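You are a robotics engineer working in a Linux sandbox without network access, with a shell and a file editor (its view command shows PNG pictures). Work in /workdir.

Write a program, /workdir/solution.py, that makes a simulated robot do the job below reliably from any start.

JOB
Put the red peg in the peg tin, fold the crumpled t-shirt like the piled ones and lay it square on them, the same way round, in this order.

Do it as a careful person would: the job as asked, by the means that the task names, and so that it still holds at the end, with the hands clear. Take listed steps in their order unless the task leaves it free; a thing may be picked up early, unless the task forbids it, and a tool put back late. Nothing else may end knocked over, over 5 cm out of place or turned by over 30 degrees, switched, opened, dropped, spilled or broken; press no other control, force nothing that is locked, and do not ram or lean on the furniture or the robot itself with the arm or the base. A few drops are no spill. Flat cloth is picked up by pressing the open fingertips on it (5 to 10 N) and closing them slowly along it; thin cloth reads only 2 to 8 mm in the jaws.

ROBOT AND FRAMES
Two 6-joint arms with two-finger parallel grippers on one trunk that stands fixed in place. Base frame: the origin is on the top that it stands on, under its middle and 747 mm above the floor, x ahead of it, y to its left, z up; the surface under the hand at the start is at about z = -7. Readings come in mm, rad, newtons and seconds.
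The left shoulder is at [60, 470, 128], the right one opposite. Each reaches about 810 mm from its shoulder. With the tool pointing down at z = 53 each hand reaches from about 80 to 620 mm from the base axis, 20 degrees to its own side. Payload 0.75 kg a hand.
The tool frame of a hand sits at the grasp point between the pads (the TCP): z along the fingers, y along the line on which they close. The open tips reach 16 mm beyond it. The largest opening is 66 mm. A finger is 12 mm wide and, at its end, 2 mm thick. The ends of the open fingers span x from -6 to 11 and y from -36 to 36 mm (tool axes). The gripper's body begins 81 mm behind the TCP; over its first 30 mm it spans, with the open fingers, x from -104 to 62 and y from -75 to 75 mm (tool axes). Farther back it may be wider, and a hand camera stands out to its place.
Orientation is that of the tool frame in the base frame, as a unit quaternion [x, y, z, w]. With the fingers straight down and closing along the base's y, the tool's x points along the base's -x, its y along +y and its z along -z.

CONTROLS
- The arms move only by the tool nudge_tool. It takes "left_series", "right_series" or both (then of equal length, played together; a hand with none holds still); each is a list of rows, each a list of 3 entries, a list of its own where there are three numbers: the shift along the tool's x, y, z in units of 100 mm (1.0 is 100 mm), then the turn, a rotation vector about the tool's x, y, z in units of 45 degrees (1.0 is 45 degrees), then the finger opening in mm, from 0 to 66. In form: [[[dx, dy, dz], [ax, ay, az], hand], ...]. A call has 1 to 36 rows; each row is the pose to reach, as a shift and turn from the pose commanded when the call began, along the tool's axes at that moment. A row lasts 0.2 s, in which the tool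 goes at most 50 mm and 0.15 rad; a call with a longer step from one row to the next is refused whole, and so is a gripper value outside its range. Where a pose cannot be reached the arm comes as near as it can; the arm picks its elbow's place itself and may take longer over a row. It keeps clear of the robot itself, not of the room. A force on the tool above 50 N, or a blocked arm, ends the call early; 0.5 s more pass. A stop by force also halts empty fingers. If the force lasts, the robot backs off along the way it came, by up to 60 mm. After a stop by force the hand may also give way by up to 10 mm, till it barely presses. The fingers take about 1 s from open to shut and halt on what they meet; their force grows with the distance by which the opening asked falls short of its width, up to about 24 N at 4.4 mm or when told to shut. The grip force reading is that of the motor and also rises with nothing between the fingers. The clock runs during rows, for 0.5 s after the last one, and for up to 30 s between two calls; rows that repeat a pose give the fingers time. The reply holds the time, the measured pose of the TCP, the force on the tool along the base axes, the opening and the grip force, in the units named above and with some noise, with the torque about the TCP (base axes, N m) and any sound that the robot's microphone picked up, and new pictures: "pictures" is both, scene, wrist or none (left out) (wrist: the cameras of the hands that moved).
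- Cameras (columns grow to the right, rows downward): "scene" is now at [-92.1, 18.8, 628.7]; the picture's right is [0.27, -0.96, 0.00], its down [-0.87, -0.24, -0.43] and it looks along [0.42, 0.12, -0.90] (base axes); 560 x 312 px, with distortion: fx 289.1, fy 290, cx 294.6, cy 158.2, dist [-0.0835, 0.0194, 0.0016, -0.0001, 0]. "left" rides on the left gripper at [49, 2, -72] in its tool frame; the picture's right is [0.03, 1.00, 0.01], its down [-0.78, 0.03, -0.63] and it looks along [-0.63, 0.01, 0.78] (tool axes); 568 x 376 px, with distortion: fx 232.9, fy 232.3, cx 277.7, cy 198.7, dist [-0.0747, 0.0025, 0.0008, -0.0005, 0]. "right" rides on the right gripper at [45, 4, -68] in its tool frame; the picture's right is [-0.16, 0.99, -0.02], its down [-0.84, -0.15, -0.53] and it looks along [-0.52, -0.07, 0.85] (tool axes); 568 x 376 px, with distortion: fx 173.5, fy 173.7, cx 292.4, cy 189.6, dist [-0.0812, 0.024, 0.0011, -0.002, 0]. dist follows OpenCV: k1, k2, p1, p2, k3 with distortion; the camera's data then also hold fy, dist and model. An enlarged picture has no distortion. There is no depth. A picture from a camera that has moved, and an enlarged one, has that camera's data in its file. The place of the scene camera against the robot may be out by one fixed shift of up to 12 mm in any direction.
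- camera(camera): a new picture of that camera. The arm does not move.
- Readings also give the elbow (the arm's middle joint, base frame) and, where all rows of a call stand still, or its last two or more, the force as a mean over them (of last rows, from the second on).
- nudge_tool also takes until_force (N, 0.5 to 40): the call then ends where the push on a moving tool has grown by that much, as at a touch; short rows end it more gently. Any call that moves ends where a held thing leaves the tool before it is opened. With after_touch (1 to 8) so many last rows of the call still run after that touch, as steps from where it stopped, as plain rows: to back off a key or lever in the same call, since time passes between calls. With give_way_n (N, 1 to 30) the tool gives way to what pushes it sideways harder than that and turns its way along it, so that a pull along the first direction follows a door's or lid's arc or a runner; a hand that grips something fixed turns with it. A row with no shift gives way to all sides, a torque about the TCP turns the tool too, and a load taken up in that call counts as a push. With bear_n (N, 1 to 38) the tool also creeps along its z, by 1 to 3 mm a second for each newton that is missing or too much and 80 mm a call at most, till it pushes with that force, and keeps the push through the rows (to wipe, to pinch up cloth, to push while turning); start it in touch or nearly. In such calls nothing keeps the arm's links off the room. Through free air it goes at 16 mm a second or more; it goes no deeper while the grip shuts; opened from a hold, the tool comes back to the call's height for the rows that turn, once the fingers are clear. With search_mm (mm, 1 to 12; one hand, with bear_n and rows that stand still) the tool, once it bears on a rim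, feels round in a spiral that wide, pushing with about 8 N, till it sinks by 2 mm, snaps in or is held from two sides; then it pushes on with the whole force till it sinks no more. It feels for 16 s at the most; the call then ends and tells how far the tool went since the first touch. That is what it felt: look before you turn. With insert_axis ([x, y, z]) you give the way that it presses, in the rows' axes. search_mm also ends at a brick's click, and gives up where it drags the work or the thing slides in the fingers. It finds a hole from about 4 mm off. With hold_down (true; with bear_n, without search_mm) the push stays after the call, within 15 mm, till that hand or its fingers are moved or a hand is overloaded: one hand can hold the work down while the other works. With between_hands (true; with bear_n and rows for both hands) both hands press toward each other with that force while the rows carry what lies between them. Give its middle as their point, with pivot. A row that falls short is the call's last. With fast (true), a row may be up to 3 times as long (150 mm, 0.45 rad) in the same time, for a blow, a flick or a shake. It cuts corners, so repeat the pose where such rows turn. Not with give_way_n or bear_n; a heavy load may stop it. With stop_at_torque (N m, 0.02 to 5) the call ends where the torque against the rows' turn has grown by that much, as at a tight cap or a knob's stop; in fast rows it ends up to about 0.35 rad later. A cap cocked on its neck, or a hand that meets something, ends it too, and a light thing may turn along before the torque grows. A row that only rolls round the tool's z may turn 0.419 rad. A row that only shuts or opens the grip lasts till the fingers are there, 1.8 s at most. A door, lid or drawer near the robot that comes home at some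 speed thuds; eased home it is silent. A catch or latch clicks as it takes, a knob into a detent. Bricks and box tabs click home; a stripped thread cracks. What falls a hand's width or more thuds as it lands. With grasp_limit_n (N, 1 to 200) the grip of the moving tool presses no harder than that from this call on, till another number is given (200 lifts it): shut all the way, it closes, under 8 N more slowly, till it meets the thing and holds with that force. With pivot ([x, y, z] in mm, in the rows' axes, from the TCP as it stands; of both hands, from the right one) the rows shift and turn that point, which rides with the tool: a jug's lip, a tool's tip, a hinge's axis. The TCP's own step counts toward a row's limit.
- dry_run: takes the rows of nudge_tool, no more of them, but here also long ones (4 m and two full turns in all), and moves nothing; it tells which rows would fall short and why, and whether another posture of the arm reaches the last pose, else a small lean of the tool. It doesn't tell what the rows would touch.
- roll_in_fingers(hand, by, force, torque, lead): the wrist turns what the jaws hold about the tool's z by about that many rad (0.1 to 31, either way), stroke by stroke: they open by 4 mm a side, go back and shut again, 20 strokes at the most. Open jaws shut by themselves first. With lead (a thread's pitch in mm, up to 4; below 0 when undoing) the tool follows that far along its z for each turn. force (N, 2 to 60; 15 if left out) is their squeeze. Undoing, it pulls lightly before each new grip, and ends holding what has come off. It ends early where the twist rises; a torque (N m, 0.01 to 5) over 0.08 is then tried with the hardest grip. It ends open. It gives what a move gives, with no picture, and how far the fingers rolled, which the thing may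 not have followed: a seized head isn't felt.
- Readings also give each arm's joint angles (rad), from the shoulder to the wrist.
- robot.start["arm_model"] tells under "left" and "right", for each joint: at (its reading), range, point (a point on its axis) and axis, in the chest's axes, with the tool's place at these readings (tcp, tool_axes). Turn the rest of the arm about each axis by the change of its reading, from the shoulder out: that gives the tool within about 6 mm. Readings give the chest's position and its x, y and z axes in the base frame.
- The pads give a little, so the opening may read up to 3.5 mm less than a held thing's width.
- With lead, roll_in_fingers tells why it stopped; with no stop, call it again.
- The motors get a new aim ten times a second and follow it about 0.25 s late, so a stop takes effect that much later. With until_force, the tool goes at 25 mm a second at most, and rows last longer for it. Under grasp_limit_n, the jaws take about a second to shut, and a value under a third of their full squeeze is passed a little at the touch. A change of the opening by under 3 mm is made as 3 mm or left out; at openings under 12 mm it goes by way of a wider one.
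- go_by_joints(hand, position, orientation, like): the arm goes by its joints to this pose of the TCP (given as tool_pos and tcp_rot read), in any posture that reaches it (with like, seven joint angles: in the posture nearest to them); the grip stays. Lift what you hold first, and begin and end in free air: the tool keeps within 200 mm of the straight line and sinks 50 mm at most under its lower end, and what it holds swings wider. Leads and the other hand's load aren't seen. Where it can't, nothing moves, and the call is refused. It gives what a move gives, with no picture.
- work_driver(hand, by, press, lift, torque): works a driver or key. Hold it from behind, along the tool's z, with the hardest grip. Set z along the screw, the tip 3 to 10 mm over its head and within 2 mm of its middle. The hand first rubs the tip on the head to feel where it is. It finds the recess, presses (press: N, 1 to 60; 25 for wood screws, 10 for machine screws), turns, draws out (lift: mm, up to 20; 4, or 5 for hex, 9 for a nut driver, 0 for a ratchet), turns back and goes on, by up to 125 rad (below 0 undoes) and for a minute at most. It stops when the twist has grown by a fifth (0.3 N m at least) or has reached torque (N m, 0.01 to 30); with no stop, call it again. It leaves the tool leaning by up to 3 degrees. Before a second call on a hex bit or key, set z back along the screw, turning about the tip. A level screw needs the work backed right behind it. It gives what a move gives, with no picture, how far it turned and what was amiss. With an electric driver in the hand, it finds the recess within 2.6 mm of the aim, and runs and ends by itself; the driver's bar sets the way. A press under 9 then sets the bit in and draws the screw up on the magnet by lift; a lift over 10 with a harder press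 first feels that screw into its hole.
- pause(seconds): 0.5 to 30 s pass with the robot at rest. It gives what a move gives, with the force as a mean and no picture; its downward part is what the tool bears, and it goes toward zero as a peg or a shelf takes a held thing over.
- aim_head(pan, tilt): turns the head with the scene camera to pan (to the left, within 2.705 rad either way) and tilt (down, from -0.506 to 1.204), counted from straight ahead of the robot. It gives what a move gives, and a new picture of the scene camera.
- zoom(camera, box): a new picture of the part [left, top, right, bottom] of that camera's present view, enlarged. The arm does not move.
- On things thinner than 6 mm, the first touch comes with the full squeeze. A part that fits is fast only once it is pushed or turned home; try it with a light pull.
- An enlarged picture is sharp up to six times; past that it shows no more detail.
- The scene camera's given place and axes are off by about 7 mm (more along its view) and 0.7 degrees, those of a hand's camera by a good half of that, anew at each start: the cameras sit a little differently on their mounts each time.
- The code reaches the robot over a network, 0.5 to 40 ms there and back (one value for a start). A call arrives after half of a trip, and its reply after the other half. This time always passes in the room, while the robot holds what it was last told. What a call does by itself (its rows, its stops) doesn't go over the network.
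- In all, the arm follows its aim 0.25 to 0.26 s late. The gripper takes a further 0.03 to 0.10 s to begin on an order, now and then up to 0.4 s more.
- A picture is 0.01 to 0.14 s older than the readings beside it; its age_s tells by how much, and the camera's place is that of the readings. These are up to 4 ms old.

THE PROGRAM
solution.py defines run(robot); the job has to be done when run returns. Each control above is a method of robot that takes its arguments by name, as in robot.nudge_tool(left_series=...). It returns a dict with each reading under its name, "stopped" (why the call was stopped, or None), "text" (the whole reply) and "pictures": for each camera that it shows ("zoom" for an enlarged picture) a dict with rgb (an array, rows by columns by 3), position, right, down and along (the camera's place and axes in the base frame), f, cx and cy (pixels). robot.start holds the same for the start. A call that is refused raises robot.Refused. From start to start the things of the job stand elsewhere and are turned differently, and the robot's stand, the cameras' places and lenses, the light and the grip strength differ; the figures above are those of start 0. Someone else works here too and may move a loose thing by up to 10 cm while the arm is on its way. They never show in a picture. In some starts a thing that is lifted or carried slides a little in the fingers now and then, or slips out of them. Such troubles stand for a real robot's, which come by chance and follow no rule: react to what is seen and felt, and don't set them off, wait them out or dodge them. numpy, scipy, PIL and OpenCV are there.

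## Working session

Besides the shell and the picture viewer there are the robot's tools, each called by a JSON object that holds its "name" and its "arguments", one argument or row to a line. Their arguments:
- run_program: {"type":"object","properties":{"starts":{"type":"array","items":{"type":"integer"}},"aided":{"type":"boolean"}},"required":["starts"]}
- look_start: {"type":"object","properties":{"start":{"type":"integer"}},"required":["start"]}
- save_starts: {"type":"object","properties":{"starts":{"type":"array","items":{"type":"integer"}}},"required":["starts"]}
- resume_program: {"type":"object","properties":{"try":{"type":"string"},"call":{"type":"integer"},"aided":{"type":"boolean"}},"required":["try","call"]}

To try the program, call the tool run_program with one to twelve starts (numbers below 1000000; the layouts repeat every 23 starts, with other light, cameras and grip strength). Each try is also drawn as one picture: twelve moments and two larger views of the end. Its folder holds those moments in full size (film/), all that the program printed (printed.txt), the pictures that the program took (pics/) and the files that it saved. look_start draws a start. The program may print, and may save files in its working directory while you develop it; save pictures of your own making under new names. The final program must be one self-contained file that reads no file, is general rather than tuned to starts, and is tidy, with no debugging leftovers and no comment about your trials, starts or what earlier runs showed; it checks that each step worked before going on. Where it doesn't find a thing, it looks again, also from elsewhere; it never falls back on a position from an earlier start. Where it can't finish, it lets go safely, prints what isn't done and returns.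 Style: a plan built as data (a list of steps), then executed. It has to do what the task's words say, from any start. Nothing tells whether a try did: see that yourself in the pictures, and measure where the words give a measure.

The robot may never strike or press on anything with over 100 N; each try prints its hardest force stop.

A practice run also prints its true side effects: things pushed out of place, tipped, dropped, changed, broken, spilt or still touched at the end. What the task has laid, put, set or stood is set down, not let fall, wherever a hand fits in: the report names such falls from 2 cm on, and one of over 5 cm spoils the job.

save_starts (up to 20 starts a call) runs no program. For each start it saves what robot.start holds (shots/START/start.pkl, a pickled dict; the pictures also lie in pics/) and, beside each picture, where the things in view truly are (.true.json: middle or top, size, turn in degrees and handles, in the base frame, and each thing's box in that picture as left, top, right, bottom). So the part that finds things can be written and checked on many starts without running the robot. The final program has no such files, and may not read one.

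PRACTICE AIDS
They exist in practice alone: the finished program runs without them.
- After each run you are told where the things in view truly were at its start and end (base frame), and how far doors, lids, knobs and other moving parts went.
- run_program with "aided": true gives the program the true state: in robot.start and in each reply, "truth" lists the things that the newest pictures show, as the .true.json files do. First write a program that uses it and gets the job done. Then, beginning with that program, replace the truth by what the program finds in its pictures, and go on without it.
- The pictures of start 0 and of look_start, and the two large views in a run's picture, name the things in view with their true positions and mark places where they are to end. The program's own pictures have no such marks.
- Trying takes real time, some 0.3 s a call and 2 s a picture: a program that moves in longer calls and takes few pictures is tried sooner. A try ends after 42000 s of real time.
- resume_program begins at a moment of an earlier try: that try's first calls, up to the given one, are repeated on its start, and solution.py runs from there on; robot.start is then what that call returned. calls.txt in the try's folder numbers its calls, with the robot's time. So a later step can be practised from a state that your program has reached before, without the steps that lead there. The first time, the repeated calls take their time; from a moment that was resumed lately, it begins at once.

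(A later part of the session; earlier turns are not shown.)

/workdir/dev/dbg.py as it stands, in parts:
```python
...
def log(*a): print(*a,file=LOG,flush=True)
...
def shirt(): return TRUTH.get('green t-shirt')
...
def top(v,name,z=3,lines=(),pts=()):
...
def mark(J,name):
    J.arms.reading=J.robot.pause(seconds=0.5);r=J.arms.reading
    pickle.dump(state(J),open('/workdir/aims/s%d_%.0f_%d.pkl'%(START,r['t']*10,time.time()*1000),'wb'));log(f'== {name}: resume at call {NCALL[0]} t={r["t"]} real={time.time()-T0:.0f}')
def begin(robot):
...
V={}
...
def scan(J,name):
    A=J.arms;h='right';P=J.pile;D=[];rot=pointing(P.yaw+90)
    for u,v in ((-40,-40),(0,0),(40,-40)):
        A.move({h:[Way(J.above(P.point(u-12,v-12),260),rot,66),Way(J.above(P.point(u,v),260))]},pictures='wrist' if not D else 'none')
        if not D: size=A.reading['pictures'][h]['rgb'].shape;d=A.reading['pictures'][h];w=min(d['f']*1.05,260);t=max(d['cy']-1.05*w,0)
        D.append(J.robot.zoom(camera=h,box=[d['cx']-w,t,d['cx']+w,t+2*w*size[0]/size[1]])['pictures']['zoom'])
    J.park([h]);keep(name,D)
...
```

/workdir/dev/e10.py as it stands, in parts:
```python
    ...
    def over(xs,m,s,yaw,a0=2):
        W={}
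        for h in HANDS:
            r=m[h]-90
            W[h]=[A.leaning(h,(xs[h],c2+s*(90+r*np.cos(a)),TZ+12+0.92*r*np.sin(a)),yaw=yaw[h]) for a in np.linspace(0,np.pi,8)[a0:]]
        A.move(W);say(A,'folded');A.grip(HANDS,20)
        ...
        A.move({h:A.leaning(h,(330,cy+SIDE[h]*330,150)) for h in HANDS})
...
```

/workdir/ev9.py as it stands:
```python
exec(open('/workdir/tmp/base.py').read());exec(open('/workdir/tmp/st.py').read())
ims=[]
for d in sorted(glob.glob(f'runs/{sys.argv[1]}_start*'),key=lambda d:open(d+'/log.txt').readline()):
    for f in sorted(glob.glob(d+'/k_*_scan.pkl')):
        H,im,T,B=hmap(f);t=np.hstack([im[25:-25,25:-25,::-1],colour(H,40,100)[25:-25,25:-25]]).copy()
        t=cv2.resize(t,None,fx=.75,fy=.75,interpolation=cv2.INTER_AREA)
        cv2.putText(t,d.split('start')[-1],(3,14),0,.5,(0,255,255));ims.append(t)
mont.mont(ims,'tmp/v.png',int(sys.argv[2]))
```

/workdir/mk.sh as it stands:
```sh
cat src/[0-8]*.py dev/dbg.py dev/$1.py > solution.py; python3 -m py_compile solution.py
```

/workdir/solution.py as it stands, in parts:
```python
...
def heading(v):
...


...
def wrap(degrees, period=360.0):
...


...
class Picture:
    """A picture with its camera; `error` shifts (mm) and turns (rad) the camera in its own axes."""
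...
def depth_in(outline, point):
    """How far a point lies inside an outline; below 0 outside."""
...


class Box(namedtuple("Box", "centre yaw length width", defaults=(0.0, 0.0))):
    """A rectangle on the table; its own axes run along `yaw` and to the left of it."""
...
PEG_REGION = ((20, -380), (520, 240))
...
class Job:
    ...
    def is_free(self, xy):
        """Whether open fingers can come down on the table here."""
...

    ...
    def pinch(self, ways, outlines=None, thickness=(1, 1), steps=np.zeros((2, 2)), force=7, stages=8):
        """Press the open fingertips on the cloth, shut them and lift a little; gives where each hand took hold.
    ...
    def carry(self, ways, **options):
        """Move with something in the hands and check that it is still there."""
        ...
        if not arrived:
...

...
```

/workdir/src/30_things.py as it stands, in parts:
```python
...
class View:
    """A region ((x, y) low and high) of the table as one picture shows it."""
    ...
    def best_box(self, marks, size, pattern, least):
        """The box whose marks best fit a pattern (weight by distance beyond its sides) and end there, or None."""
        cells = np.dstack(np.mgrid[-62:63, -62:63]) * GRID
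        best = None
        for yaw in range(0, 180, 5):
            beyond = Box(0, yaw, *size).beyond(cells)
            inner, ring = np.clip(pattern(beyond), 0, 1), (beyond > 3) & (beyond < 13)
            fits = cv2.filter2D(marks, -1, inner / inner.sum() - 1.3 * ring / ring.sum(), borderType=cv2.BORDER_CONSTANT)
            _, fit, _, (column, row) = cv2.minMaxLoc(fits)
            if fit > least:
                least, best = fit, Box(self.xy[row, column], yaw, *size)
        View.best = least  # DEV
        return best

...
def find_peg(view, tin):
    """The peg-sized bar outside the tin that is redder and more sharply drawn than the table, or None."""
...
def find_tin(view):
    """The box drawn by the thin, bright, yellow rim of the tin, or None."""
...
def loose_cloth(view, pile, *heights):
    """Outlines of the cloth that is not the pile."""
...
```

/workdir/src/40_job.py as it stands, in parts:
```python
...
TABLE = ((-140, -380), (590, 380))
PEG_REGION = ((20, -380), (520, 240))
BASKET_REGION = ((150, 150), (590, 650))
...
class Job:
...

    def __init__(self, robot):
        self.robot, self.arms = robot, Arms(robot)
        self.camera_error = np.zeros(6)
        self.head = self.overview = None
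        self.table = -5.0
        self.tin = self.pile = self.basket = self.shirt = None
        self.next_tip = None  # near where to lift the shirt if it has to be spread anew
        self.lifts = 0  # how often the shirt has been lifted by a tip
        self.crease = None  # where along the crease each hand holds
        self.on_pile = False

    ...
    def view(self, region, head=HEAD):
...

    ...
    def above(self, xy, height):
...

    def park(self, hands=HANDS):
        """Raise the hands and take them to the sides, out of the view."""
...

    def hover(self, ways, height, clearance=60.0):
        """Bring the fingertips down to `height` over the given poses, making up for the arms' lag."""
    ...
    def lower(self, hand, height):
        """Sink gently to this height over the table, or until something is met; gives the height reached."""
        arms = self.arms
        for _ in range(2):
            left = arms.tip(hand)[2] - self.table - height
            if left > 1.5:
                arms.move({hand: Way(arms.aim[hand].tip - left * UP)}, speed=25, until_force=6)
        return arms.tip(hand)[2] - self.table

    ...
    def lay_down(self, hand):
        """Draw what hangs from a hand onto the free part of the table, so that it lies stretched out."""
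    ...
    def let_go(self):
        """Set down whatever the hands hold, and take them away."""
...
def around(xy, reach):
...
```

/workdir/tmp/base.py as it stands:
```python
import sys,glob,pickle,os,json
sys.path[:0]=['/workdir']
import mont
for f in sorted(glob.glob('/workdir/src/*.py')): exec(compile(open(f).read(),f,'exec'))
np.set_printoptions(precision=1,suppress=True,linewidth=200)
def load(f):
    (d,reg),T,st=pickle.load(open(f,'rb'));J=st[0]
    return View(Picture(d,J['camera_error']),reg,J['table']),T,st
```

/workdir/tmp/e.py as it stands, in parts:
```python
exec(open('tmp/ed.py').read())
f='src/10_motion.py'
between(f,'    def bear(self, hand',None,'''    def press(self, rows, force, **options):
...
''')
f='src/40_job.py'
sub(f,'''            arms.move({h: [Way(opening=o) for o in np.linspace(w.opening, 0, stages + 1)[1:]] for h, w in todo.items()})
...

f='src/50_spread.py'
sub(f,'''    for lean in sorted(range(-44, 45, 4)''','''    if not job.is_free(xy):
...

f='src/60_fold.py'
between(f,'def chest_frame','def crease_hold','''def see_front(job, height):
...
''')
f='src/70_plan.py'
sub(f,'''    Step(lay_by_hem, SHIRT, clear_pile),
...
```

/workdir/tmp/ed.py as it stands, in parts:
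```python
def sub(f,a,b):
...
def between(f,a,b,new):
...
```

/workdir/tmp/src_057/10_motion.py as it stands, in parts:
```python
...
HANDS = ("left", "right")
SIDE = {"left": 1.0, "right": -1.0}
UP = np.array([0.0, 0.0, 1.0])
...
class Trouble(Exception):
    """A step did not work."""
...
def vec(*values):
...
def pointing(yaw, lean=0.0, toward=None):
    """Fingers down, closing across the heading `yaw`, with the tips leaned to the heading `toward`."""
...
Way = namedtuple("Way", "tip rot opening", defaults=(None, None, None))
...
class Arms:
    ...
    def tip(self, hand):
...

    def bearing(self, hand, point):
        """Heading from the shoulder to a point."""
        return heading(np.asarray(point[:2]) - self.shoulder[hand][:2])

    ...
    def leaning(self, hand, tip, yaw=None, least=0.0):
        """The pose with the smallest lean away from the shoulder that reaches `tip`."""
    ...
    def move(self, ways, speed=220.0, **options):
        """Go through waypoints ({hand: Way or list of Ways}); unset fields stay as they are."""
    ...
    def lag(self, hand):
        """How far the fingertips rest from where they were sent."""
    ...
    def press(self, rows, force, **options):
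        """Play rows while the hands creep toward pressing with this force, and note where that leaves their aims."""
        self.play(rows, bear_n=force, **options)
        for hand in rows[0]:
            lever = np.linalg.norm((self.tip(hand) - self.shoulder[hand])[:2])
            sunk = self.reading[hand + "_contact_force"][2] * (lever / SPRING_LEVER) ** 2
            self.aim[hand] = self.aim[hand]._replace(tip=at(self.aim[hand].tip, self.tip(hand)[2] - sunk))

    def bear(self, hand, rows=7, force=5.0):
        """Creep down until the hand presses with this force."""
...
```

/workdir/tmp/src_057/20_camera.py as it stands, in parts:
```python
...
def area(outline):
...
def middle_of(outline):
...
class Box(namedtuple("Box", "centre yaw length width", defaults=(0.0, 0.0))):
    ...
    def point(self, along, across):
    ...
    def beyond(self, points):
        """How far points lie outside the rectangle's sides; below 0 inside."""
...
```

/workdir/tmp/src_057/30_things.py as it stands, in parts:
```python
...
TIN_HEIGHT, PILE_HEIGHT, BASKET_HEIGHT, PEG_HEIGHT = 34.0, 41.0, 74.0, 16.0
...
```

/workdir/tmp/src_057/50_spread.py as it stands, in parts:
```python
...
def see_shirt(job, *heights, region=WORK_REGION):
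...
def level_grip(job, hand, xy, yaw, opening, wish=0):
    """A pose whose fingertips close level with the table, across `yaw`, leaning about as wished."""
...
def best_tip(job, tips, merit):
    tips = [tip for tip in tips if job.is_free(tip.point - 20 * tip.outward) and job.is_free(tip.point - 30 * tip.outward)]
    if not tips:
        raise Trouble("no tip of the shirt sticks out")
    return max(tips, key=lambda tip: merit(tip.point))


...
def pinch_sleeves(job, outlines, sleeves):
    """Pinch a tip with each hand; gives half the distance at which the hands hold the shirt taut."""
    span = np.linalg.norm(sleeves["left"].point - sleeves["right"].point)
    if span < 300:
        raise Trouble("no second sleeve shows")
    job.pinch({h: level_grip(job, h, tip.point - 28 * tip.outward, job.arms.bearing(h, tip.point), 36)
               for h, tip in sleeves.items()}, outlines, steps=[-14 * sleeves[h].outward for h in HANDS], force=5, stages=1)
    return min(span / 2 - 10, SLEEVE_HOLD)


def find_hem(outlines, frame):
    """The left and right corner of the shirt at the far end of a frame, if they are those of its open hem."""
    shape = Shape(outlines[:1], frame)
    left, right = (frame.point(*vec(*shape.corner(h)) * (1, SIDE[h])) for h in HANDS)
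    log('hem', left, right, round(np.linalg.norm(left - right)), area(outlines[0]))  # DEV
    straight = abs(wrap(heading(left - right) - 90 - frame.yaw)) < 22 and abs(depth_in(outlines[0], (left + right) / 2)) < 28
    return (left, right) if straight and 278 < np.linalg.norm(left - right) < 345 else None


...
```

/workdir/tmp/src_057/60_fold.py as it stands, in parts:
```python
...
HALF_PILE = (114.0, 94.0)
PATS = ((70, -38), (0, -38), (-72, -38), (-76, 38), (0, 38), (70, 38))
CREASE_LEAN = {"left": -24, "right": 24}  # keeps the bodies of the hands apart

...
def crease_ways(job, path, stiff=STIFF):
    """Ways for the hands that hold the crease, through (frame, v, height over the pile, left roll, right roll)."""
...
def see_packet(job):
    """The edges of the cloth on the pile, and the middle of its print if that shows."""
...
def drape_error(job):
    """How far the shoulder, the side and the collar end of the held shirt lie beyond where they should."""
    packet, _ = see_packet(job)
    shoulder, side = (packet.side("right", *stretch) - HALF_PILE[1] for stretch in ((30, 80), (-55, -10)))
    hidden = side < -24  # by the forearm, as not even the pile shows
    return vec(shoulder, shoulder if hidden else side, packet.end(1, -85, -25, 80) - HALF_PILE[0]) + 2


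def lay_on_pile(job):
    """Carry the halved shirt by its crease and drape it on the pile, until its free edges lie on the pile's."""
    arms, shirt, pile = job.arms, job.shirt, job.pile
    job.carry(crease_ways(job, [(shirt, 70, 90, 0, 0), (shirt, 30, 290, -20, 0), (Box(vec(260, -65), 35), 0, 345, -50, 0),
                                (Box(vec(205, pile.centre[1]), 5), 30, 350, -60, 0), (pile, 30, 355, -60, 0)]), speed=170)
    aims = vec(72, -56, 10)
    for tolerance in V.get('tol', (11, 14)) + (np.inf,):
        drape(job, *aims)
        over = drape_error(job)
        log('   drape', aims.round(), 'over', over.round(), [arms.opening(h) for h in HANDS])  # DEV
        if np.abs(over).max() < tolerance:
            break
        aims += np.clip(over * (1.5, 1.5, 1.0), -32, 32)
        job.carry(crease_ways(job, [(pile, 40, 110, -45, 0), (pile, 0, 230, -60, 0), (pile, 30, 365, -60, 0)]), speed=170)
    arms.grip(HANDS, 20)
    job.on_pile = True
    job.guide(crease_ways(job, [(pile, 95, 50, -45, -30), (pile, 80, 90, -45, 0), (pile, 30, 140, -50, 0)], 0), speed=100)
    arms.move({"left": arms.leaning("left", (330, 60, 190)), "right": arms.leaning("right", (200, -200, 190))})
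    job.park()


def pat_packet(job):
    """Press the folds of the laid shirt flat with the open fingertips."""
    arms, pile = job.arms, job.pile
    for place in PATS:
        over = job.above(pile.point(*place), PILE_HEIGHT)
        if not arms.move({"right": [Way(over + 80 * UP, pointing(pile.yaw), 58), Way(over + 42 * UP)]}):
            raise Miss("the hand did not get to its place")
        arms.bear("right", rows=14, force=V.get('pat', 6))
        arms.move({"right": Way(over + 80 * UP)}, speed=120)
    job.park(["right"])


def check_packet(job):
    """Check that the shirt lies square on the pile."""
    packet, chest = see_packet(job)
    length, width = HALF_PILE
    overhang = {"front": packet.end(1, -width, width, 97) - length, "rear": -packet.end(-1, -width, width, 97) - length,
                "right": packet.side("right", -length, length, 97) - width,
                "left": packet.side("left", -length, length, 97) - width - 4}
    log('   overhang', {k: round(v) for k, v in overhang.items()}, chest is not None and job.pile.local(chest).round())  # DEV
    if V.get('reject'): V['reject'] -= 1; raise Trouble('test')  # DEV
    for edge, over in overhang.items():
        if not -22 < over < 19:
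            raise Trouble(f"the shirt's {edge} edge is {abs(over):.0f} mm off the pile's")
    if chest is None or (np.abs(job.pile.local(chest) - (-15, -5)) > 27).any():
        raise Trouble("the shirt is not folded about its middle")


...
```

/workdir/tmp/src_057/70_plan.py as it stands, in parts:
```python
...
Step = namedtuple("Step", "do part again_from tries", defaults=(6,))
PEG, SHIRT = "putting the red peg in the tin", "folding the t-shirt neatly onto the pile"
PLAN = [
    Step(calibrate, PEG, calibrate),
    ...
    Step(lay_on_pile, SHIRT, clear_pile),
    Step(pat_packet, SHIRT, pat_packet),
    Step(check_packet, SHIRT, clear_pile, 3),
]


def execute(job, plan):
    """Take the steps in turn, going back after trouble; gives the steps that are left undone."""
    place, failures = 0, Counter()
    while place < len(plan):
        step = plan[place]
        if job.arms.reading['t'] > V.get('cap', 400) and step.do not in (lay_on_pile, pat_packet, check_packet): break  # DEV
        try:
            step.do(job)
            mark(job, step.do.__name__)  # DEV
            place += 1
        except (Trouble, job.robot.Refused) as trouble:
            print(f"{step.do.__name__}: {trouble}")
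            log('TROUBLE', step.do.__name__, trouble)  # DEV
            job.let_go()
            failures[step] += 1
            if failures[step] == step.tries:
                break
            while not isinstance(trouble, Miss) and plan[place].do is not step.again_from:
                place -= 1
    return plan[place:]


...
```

```bash
cd /workdir && python3 - <<'E'
exec(open('tmp/ed.py').read())
f='src/60_fold.py'
sub(f,"- HALF_PILE[0]) + 2\n","- HALF_PILE[0]) + (2, -2, 2)\n")
sub(f,"aims = vec(72, -56, 10)","aims = vec(74, -64, 7)")
sub(f,"if np.abs(over).max() < tolerance:","if max(*np.abs(over), 0.8 * abs(over[0] - over[1])) < tolerance:")
sub(f,"np.clip(over * (1.5, 1.5, 1.0), -32, 32)","np.clip(DRAPE_GAINS @ over, -32, 32)")
sub(f,"CREASE_LEAN = {","DRAPE_GAINS = vec((1.7, -0.4, 0.7), (-0.6, 2.0, 0.5), (0, 0, 1.1))  # from errors of the edges to changes of the aims\nCREASE_LEAN = {")
sub(f,"def pat_packet(job):",'''def check_release(job):
    """Check that the shirt has not followed a hand; if it has, hold it down with the other and draw the finger out."""
    arms = job.arms
    for outline in loose_cloth(job.view(around(vec(300, 0), 550)), job.pile, PILE_HEIGHT):
        if area(outline) > 4000 and job.pile.beyond(outline).max() > 100:
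            job.on_pile = False
            caught, free = HANDS if middle_of(outline)[1] > job.pile.centre[1] else HANDS[::-1]
            job.lay_down(caught)
            arms.move({caught: arms.leaning(caught, job.above((200, 80 + SIDE[caught] * 110), 50))})
            spot = middle_of(see_shirt(job, 8)[0]) + (25, -SIDE[caught] * 15)
            job.hover({free: level_grip(job, free, spot, arms.bearing(free, spot), 40, 24)}, 25, 120)
            arms.bear(free, rows=14, force=9)
            top(job.view(TABLE), 'pin')  # DEV
            job.park([caught])
            top(job.view(TABLE), 'pin')  # DEV
            raise Trouble("the shirt has clung to a finger")


def pat_packet(job):''')
sub('src/70_plan.py',"    Step(pat_packet,","    Step(check_release, SHIRT, clear_pile),\n    Step(pat_packet,")
sub('src/70_plan.py',"(lay_on_pile, pat_packet,","(lay_on_pile, check_release, pat_packet,")
f='src/40_job.py'
sub(f,'''        for _ in range(2):
            left = arms.tip(hand)[2] - self.table - height
            if left > 1.5:
''','''        for _ in range(5):
            left = arms.tip(hand)[2] - self.table - height
            if left > 1.5 and arms.push(hand) < 9:
''')
f='src/10_motion.py'
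sub(f,'''    def bearing(self''','''    def push(self, hand):
        """The force with which a hand presses down."""
        return self.reading[hand + "_contact_force"][2]

    def bearing(self''')
sub(f,'sunk = self.reading[hand + "_contact_force"][2] *','sunk = self.push(hand) *')
E
grep -h '>lower' runs/05[4-7]*/log.txt | sed 's/.*r\[.* \(-\?[0-9]*\)\] o\([0-9.]*\) F\[\(.*[0-9]\)\] *\(.\{0,10\}\).*/z\1 o\2 F \3 \4/' | grep stop | cut -c1-40 | head -40 | paste - - -
```

```text
z15 o14.8 F 0 0 0 ['stopped 	z13 o14.8 F -1  1  2 ['stopped 	z4 o45.4 F -4 -7  2 ['stopped 
z13 o16.0 F  3  2 -5 ['stopped 	z2 o45.4 F  0 -3  2 ['stopped 	z1 o46.2 F 2 3 1 ['stopped 
z3 o14.9 F  0 -3  0 ['stopped 	z10 o16.6 F  2  2 -5 ['stopped 	z2 o46.1 F -3 -4  0 ['stopped 
z2 o45.9 F 3 3 0 ['stopped 	z9 o13.9 F  1  1 -2 ['stopped 	z12 o4.0 F -1  0 -1 ['stopped 
z12 o4.0 F  -2 -11  -1 ['stopped 	z9 o2.3 F -2 -8 -2 ['stopped 	z4 o45.8 F -3 -6  0 ['stopped 
z77 o15.1 F  -4 -13  -4 ['stopped 	z76 o15.1 F  -5 -15  -3 ['stopped 	z2 o45.5 F -1 -4 -1 ['stopped 
z8 o44.7 F  0 -2  0 ['stopped 	z8 o44.7 F 3 3 2 ['stopped 	z66 o14.8 F  -4 -10  -3 ['stopped 
z69 o14.8 F -3 -7 -1 ['stopped 	z8 o44.4 F -2 -1  0 ['stopped 	z8 o44.4 F -1 -1  1 ['stopped 
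z14 o16.3 F  2  1 -2 ['stopped 	z13 o16.3 F  0  1 -2 ['stopped 	z11 o15.3 F  0  0 -7 ['stopped 
z3 o45.8 F -1 -3  2 ['stopped 	z12 o15.5 F  2  1 -2 ['stopped 	z12 o15.5 F -2 -2  0 ['stopped 
z2 o46.0 F -3 -6  1 ['stopped 	z10 o14.0 F -1 -1  1 ['stopped 	z10 o14.0 F -2 -1 -1 ['stopped 
```

```bash
cd /workdir && python3 - <<'E'
exec(open('tmp/ed.py').read())
f='src/40_job.py'
between(f,"        for _ in range(5):\n            left","        return arms.tip(hand)[2] - self.table",'''        for tries in range(5):
            left = arms.tip(hand)[2] - self.table - height
            if left > 1.5 and (tries < 2 or arms.push(hand) < -1):
                arms.move({hand: Way(arms.aim[hand].tip - left * UP)}, speed=25, until_force=6)
''')
E
cat > dev/f6.py <<'E'
def run(robot):
    J=begin(robot);V.update(cap=J.arms.reading['t']+75)
    try: check_release(J)
    except Trouble as e: log('TROUBLE',e)
    J.let_go();top(J.view(TABLE),'after');mark(J,'after')
E
sh mk.sh f6; sed -n '150,155p' runs/057_start533/calls.txt
```

```text
150 247.6 s nudge_tool
151 249.9 s nudge_tool
152 252.4 s nudge_tool
153 253.4 s pause
154 255.3 s nudge_tool
155 258.6 s nudge_tool
```

{"name": "resume_program", "arguments": {
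  "try": "057_start533",
  "call": 153,
  "aided": true
}}

```text
start 533: the program ran to its end; ended at 259 s after 7 calls; force stops 0; side effects: none; picture: runs/058_start533/film.png
truly, at the start (base frame, mm): red peg middle [286.0, 109.0, 3.0], turned 86.0 degrees; peg tin top [311.0, -159.0, -1.0], turned -94.0 degrees; green t-shirt middle [151.0, 206.0, 20.0], its own corners (two of the hem, then the upper outer ends) [[170.0, 207.0, -4.0], [116.0, 246.0, -4.0], [82.0, 271.0, 0.0], [240.0, 164.0, -4.0]], the middle of its top edge [105.0, 311.0, -4.0], 24% lying open; blue peg middle [332.0, -136.0, 8.0], turned -94.0 degrees; peg tin middle [311.0, -159.0, 13.0], turned -94.0 degrees; washing basket middle [414.0, 529.0, 30.0], turned 35.0 degrees; folded green t-shirt middle [35.0, -241.0, 26.0], turned -91.0 degrees; folded green t-shirt middle [45.0, -239.0, 5.0], turned -93.0 degrees
truly, at the end (base frame, mm): red peg middle [314.0, -174.0, 8.0], turned 82.0 degrees; peg tin top [327.0, -163.0, -1.0], turned -102.0 degrees; green t-shirt middle [24.0, -240.0, 49.0], its own corners (two of the hem, then the upper outer ends) [[128.0, -199.0, 40.0], [105.0, -250.0, 38.0], [58.0, -204.0, 38.0], [30.0, -268.0, 51.0]], the middle of its top edge [124.0, -246.0, 42.0], 27% lying open; washing basket middle [414.0, 529.0, 30.0], turned 35.0 degrees; peg tin middle [327.0, -163.0, 13.0], turned -102.0 degrees; blue peg middle [350.0, -142.0, 7.0], turned -103.0 degrees; folded green t-shirt middle [35.0, -241.0, 26.0], turned -91.0 degrees; folded green t-shirt middle [45.0, -239.0, 5.0], turned -93.0 degrees
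```

```bash
cd /workdir; cat > dev/f6.py <<'E'
def run(robot):
    J=begin(robot);A=J.arms;P=J.pile;h='right'
    def note(n): J.park([h]);top(J.view(around(P.centre,190)),'final',63,lines=[P.outline]);log('   pat',n,shirt()['top_z']-J.table,shirt()['centre'][2]-J.table)
    note('before');scan(J,'scan')
    for depth in (26,18):
        for place in PATS:
            over=J.above(P.point(*place),PILE_HEIGHT)
            A.move({h:[Way(over+80*UP,pointing(P.yaw),58),Way(over+55*UP)]})
            A.move({h:Way(over+depth*UP-A.lag(h)[2]*UP)},speed=60)
            A.move({h:Way(over+80*UP)},speed=120)
        note(depth);scan(J,'scan')
E
sh mk.sh f6
```

```text
(no output)
```

{"name": "resume_program", "arguments": {
  "try": "057_start533",
  "call": 153,
  "aided": true
}}

```text
start 533: the program ran to its end; ended at 325 s after 63 calls; force stops 0; side effects: none; picture: runs/059_start533/film.png
truly, at the start (base frame, mm): red peg middle [286.0, 109.0, 3.0], turned 86.0 degrees; peg tin top [311.0, -159.0, -1.0], turned -94.0 degrees; green t-shirt middle [151.0, 206.0, 20.0], its own corners (two of the hem, then the upper outer ends) [[170.0, 207.0, -4.0], [116.0, 246.0, -4.0], [82.0, 271.0, 0.0], [240.0, 164.0, -4.0]], the middle of its top edge [105.0, 311.0, -4.0], 24% lying open; blue peg middle [332.0, -136.0, 8.0], turned -94.0 degrees; peg tin middle [311.0, -159.0, 13.0], turned -94.0 degrees; washing basket middle [414.0, 529.0, 30.0], turned 35.0 degrees; folded green t-shirt middle [35.0, -241.0, 26.0], turned -91.0 degrees; folded green t-shirt middle [45.0, -239.0, 5.0], turned -93.0 degrees
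truly, at the end (base frame, mm): red peg middle [314.0, -174.0, 8.0], turned 82.0 degrees; peg tin top [327.0, -163.0, -1.0], turned -102.0 degrees; green t-shirt middle [24.0, -242.0, 48.0], its own corners (two of the hem, then the upper outer ends) [[128.0, -199.0, 40.0], [105.0, -250.0, 38.0], [58.0, -204.0, 38.0], [31.0, -269.0, 48.0]], the middle of its top edge [126.0, -247.0, 42.0], 27% lying open; washing basket middle [414.0, 529.0, 30.0], turned 35.0 degrees; peg tin middle [327.0, -163.0, 13.0], turned -102.0 degrees; blue peg middle [350.0, -142.0, 7.0], turned -103.0 degrees; folded green t-shirt middle [35.0, -241.0, 26.0], turned -91.0 degrees; folded green t-shirt middle [45.0, -239.0, 5.0], turned -93.0 degrees
```

```bash
cd /workdir; grep -v shirt runs/059_start533/log.txt | cut -c1-70 | paste - - -; python3 ev9.py 059 3
```

```text
restored 153	#154 t=254.3 note>park r[ 296 -439  173] o20.2 F[-6  1 -3] 	   pat before 82.99971183776466 55.999711837764664
#156 t=257.2 scan r[  -5 -293  233] o65.6 F[ 0 -5 -5] 	#158 t=258.2 scan r[  34 -252  236] o65.6 F[-2 -6 -5] 	#160 t=259.3 scan r[  74 -292  239] o65.6 F[-2 -2  0] 
#162 t=262.0 scan>park r[ 295 -439  173] o65.6 F[-5 -1 -4] 	#163 t=263.9  r[ 109 -281   79] o57.6 F[0 1 4] 	#164 t=264.8  r[ 109 -280   59] o57.6 F[-1  2  3] 
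#165 t=265.8  r[ 107 -286   96] o57.6 F[-1 -1 -5] 	#166 t=266.9  r[  41 -280   77] o57.6 F[1 2 3] 	#167 t=267.8  r[  40 -279   60] o57.6 F[2 1 4] 
#168 t=268.7  r[  41 -285   94] o57.6 F[ 2  0 -5] 	#169 t=269.8  r[ -31 -278   74] o57.6 F[1 2 3] 	#170 t=270.7  r[ -31 -278   60] o57.6 F[1 2 4] 
#171 t=271.6  r[ -28 -283   92] o57.6 F[ 2  1 -5] 	#172 t=272.7  r[ -38 -205   76] o57.6 F[-2  1  3] 	#173 t=273.6  r[ -37 -204   60] o57.6 F[-2  1  4] 
#174 t=274.6  r[ -34 -210   92] o57.6 F[ 0 -1 -5] 	#175 t=275.7  r[  39 -205   79] o57.6 F[-2  1  3] 	#176 t=276.6  r[  40 -203   60] o57.6 F[-2  1  3] 
#177 t=277.5  r[  41 -210   96] o57.6 F[-1  0 -5] 	#178 t=278.6  r[ 109 -204   81] o57.6 F[-1  1  3] 	#179 t=279.5  r[ 109 -203   60] o57.6 F[-1  1  3] 
#180 t=280.4  r[ 108 -210   98] o57.6 F[ 0 -1 -6] 	#181 t=284.7 note>park r[ 296 -439  173] o57.6 F[-5  0 -4] 	   pat 26 76.99971183776466 54.999711837764664
#183 t=287.5 scan r[  -5 -292  234] o65.6 F[ 1 -5 -5] 	#185 t=288.4 scan r[  34 -252  235] o65.6 F[-1 -5 -5] 	#187 t=289.6 scan r[  73 -291  238] o65.6 F[-1 -2 -1] 
#189 t=292.3 scan>park r[ 296 -439  173] o65.6 F[-6  0 -4] 	#190 t=294.3  r[ 110 -280   79] o57.6 F[1 1 4] 	#191 t=295.4  r[ 110 -279   52] o57.6 F[-1  1  5] 
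#192 t=296.6  r[ 109 -286   96] o57.6 F[ 1  0 -4] 	#193 t=297.7  r[  42 -280   77] o57.6 F[2 2 3] 	#194 t=298.8  r[  41 -279   51] o57.6 F[0 1 4] 
#195 t=299.9  r[  42 -285   94] o57.6 F[ 3  0 -4] 	#196 t=301.0  r[ -31 -280   75] o57.6 F[2 2 3] 	#197 t=301.9  r[ -31 -279   52] o57.6 F[0 1 5] 
#198 t=302.8  r[ -28 -285   91] o57.6 F[ 1  0 -6] 	#199 t=303.9  r[ -36 -205   77] o57.6 F[-2  1  4] 	#200 t=305.0  r[ -37 -203   52] o57.6 F[-2  0  3] 
#201 t=306.2  r[ -34 -209   92] o57.6 F[ 0  0 -5] 	#202 t=307.3  r[  39 -205   79] o57.6 F[-2  1  3] 	#203 t=308.4  r[  39 -203   52] o57.6 F[-2  1  4] 
#204 t=309.5  r[  40 -210   95] o57.6 F[-1 -1 -6] 	#205 t=310.6  r[ 109 -204   82] o57.6 F[-1  2  4] 	#206 t=311.7  r[ 109 -203   51] o57.6 F[-2  2  4] 
#207 t=312.8  r[ 108 -210   97] o57.6 F[-1  0 -5] 	#208 t=317.1 note>park r[ 296 -439  173] o57.6 F[-6 -1 -4] 	   pat 18 73.99971183776466 54.999711837764664
#210 t=319.9 scan r[  -6 -292  234] o65.6 F[ 0 -5 -4] 	#212 t=320.9 scan r[  35 -253  236] o65.6 F[-2 -6 -5] 	#214 t=322.0 scan r[  74 -291  238] o65.6 F[-2 -3 -1] 
#216 t=324.7 scan>park r[ 296 -439  173] o65.6 F[-5  0 -4] 		
```

View /workdir/tmp/v.png

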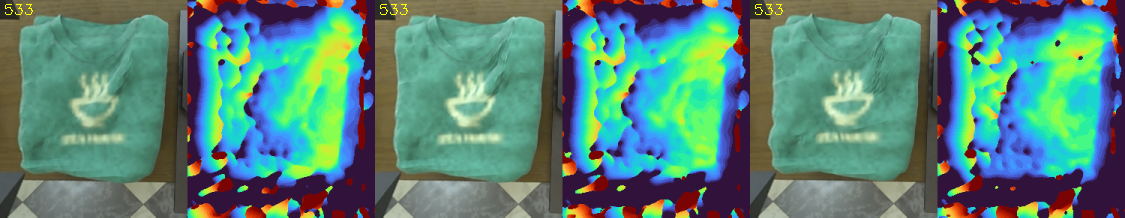

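```bash
cd /workdir && python3 - <<'E'
exec(open('tmp/ed.py').read())
f='src/60_fold.py'
between(f,"def check_release(job):","    packet, chest = see_packet(job)\n    length, width",'''def pat_packet(job):
    """Pat the folds of the laid shirt down to the thickness of a piled one."""
    arms, pile = job.arms, job.pile
    spots = [job.above(pile.point(*place), 1.5 * PILE_HEIGHT) for place in PATS]
    job.hover({"right": Way(spots[0], pointing(pile.yaw), 58)}, 30, 40)
    upheld = -arms.lag("right")[2]
    for spot in spots:
        arms.move({"right": [Way(spot + (upheld + z) * UP) for z in (55, 10, 0, 0, 0, 55)]}, speed=120)
    job.park(["right"])


def check_packet(job):
    """Check that the shirt has stayed on the pile and lies square on it."""
    for outline in loose_cloth(job.view(WHOLE_VIEW), job.pile, PILE_HEIGHT):
        if area(outline) > 5000 and job.pile.beyond(outline).max() > 100:
            job.on_pile = False
            raise Trouble("the shirt has not stayed on the pile")
''')
sub(f,"PATS = ((70, -38), (0, -38), (-72, -38), (-76, 38), (0, 38), (70, 38))","PATS = [(side * u, -side * 41) for side in (1, -1) for u in (74, 25, -25, -74)]")
f='src/70_plan.py'
sub(f,"    Step(check_release, SHIRT, clear_pile),\n","")
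sub(f,"check_release, ","")
sub(f,"    Step(check_packet, SHIRT, clear_pile, 3),\n","    Step(check_packet, SHIRT, clear_pile, 3),\n    Step(stow_peg, \"checking that the red peg is still in the tin\", stow_peg, 2),\n")
sub(f,"PLAN = [","PATIENCE = 1500.0  # seconds after which no step is tried again\nPLAN = [")
sub(f,"except (Trouble, job.robot.Refused) as trouble:","except Exception as trouble:  # also a refused call, or a picture that makes no sense")
sub(f,"if failures[step] == step.tries:","if failures[step] == step.tries or job.arms.reading[\"t\"] > PATIENCE:")
sub(f,"(lay_on_pile, pat_packet, check_packet)","(lay_on_pile, pat_packet, check_packet, stow_peg)")
sub('src/40_job.py',"PEG_REGION = ","WHOLE_VIEW = ((-140, -650), (600, 650))\nPEG_REGION = ")
E
cat > fin.py <<'E'
import glob,re,sys,ast
s=''.join(open(f).read() for f in sorted(glob.glob('/workdir/src/[0-8]*.py')))
s=''.join(l for l in s.splitlines(True) if '# DEV' not in l)
s=re.sub(r"V\.get\('\w+', (\([^()]*\)|[^()]*)\)",r"\1",s)
for i,l in enumerate(s.split('\n')):
    if len(l)>120: print('long',i+1,len(l),l.strip()[:70])
    if re.search(r'\bV\b|\blog\(|\btop\(|traceback|View\.best',l) and 'np.log' not in l: print('dev',i+1,l)
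t=ast.parse(s)
names=[n.name for n in ast.walk(t) if isinstance(n,(ast.FunctionDef,ast.ClassDef))]+[x.id for n in t.body if isinstance(n,ast.Assign) for x in ast.walk(n.targets[0]) if isinstance(x,ast.Name)]
for n in names:
    if len(re.findall(r'\b'+n+r'\b',s))<2 and n not in('run','__init__'): print('unused',n)
open(sys.argv[1] if len(sys.argv)>1 else '/workdir/solution.py','w').write(s);print(s.count('\n'),'lines')
E
python3 fin.py tmp/final.py; cat tmp/m1.py | head -40
```

```text
long 388 121 fits = cv2.filter2D(marks, -1, inner / inner.sum() - 1.3 * ring / ring
long 898 123 tips = [tip for tip in tips if job.is_free(tip.point - 20 * tip.outwar
long 944 124 for h, tip in sleeves.items()}, outlines, steps=[-14 * sleeves[h].outw
long 952 125 straight = abs(wrap(heading(left - right) - 90 - frame.yaw)) < 22 and 
long 1185 122 job.carry(crease_ways(job, [(shirt, 70, 90, 0, 0), (shirt, 30, 290, -2
long 1186 122 (Box(vec(205, pile.centre[1]), 5), 30, 350, -60, 0), (pile, 30, 355, -
long 1194 122 job.carry(crease_ways(job, [(pile, 40, 110, -45, 0), (pile, 0, 230, -6
long 1197 122 job.guide(crease_ways(job, [(pile, 95, 50, -45, -30), (pile, 80, 90, -
1290 lines
exec(open('/workdir/tmp/mock.py').read())
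import time
log=lambda *a:a[0] in("short","tilt") and print(*a)
V['all']=len(sys.argv)==2
for n in map(int,sys.argv[1:]):
    t=time.time();print('#####',n,layout(n)[0][:2]);mock(n,[(lay_by_sleeves,SLV),(take_hem,SLV),(lay_by_hem,SLV),(turn_face_up,SLV),(fold_in_half,FLAT),(smooth_shoulders,HALF),(take_crease,HALF),(lay_on_pile,HALF),(pat_packet,HALF),(clear_pile,HALF)]);print(round(time.time()-t,1))
```

```bash
cd /workdir && python3 - <<'E'
exec(open('tmp/ed.py').read())
sub('src/30_things.py',"""            fits = cv2.filter2D(marks, -1, inner / inner.sum() - 1.3 * ring / ring.sum(), borderType=cv2.BORDER_CONSTANT)
            _, fit, _, (column, row) = cv2.minMaxLoc(fits)
""","""            weights = inner / inner.sum() - 1.3 * ring / ring.sum()
            _, fit, _, (column, row) = cv2.minMaxLoc(cv2.filter2D(marks, -1, weights, borderType=cv2.BORDER_CONSTANT))
""")
f='src/50_spread.py'
sub(f,"if job.is_free(tip.point - 20 * tip.outward) and job.is_free(tip.point - 30 * tip.outward)]","if all(job.is_free(tip.point - inset * tip.outward) for inset in (20, 30))]")
sub(f,"""    job.pinch({h: level_grip(job, h, tip.point - 28 * tip.outward, job.arms.bearing(h, tip.point), 36)
               for h, tip in sleeves.items()}, outlines, steps""","""    grips = {h: level_grip(job, h, tip.point - 28 * tip.outward, job.arms.bearing(h, tip.point), 36)
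             for h, tip in sleeves.items()}
    job.pinch(grips, outlines, steps""")
sub(f,"""    straight = abs(wrap(heading(left - right) - 90 - frame.yaw)) < 22 and abs(depth_in(outlines[0], (left + right) / 2)) < 28
    return (left, right) if straight and 278""","""    slant, bow = wrap(heading(left - right) - 90 - frame.yaw), depth_in(outlines[0], (left + right) / 2)
    return (left, right) if abs(slant) < 22 and abs(bow) < 28 and 278""")
f='src/60_fold.py'
sub(f,"""    job.carry(crease_ways(job, [(shirt, 70, 90, 0, 0), (shirt, 30, 290, -20, 0), (Box(vec(260, -65), 35), 0, 345, -50, 0),
                                (Box(vec(205, pile.centre[1]), 5), 30, 350, -60, 0), (pile, 30, 355, -60, 0)]), speed=170)
""","""    bring = [(shirt, 70, 90, 0, 0), (shirt, 30, 290, -20, 0), (Box(vec(260, -65), 35), 0, 345, -50, 0),
             (Box(vec(205, pile.centre[1]), 5), 30, 350, -60, 0), (pile, 30, 355, -60, 0)]
    lift = [(pile, 40, 110, -45, 0), (pile, 0, 230, -60, 0), (pile, 30, 365, -60, 0)]
    leave = [(pile, 95, 50, -45, -30), (pile, 80, 90, -45, 0), (pile, 30, 140, -50, 0)]
    job.carry(crease_ways(job, bring), speed=170)
""")
sub(f,"crease_ways(job, [(pile, 40, 110, -45, 0), (pile, 0, 230, -60, 0), (pile, 30, 365, -60, 0)])","crease_ways(job, lift)")
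sub(f,"crease_ways(job, [(pile, 95, 50, -45, -30), (pile, 80, 90, -45, 0), (pile, 30, 140, -50, 0)], 0)","crease_ways(job, leave, 0)")
E
python3 fin.py && python3 -m py_compile solution.py; python3 tmp/m1.py 0 13 6 | grep -v 'tilt right\|^short' | cut -c1-200; cat > tmp/t33.py <<'E'
exec(open('/workdir/tmp/sh.py').read())
D=pickle.load(open('tmp/tins.pkl','rb'));D=list({d[0].split('start')[1]:d for d in D[::-1]}.values())
R=[]
for n,p,err,tab,T in D:
    v=View(Picture(p,err),PEG_REGION,tab);t=find_tin(v);g=find_peg(v,t);R.append((round(View.best,2),n))
print(sorted(R)[:12])
E
python3 tmp/t33.py
```

```text
1294 lines
##### 0 (array([  36., -235.]), -3.0)
1.7
##### 13 (array([ -18., -229.]), -1.0)
  ! ['lay_on_pile:182', 'drape:146'] left [  59. -299.  219.] str 0.973 roll 1.35 bend 0.30 spin 1.09 trunk 62 step 0.14
1.5
##### 6 (array([   0., -190.]), 0)
1.2
[(0.24, '049_start379'), (0.25, '049_start246'), (0.25, '049_start309'), (0.25, '049_start362'), (0.26, '049_start310'), (0.27, '040_start9'), (0.27, '051_start494'), (0.27, '057_start540'), (0.28, '043_start247'), (0.28, '049_start340'), (0.28, '049_start389'), (0.28, '051_start501')]
```

```bash
cd /workdir && python3 fin.py && python3 -m py_compile solution.py && mkdir -p tmp/src_060 && cp src/*.py tmp/src_060/ && cp solution.py tmp/final_060.py; ls runs | tail -3; tail -62 solution.py
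```

```text
1294 lines
057_start540
058_start533
059_start533


def clear_pile(job):
    """Take the shirt off the pile again, if it has been laid there badly."""
    if job.on_pile:
        shoulder = job.above(job.pile.point(60, -50), PILE_HEIGHT + 18)
        job.pinch({"right": Way(shoulder, pointing(job.pile.yaw + 60), 44)}, force=5, stages=1)
        job.on_pile = False
        job.let_go()


# ---------------------------------------------------------------- the plan

Step = namedtuple("Step", "do part again_from tries", defaults=(6,))
PEG, SHIRT = "putting the red peg in the tin", "folding the t-shirt neatly onto the pile"
PATIENCE = 1500.0  # seconds after which no step is tried again
PLAN = [
    Step(calibrate, PEG, calibrate),
    Step(survey, PEG, survey),
    Step(feel_table, PEG, survey),
    Step(stow_peg, PEG, stow_peg),
    Step(clear_pile, SHIRT, clear_pile),
    Step(survey, SHIRT, survey),
    Step(take_sleeves, SHIRT, clear_pile),
    Step(lay_by_sleeves, SHIRT, clear_pile),
    Step(open_hem, SHIRT, clear_pile, 14),
    Step(take_hem, SHIRT, clear_pile, 10),
    Step(lay_by_hem, SHIRT, clear_pile),
    Step(turn_face_up, SHIRT, clear_pile),
    Step(fold_in_half, SHIRT, clear_pile),
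    Step(smooth_shoulders, SHIRT, clear_pile),
    Step(locate_pile, SHIRT, locate_pile),
    Step(take_crease, SHIRT, clear_pile),
    Step(lay_on_pile, SHIRT, clear_pile),
    Step(pat_packet, SHIRT, pat_packet),
    Step(check_packet, SHIRT, clear_pile, 3),
    Step(stow_peg, "checking that the red peg is still in the tin", stow_peg, 2),
]


def execute(job, plan):
    """Take the steps in turn, going back after trouble; gives the steps that are left undone."""
    place, failures = 0, Counter()
    while place < len(plan):
        step = plan[place]
        try:
            step.do(job)
            place += 1
        except Exception as trouble:  # also a refused call, or a picture that makes no sense
            print(f"{step.do.__name__}: {trouble}")
            job.let_go()
            failures[step] += 1
            if failures[step] == step.tries or job.arms.reading["t"] > PATIENCE:
                break
            while not isinstance(trouble, Miss) and plan[place].do is not step.again_from:
                place -= 1
    return plan[place:]


def run(robot):
    for part in dict.fromkeys(step.part for step in execute(Job(robot), PLAN)):
        print("Not done:", part)
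```

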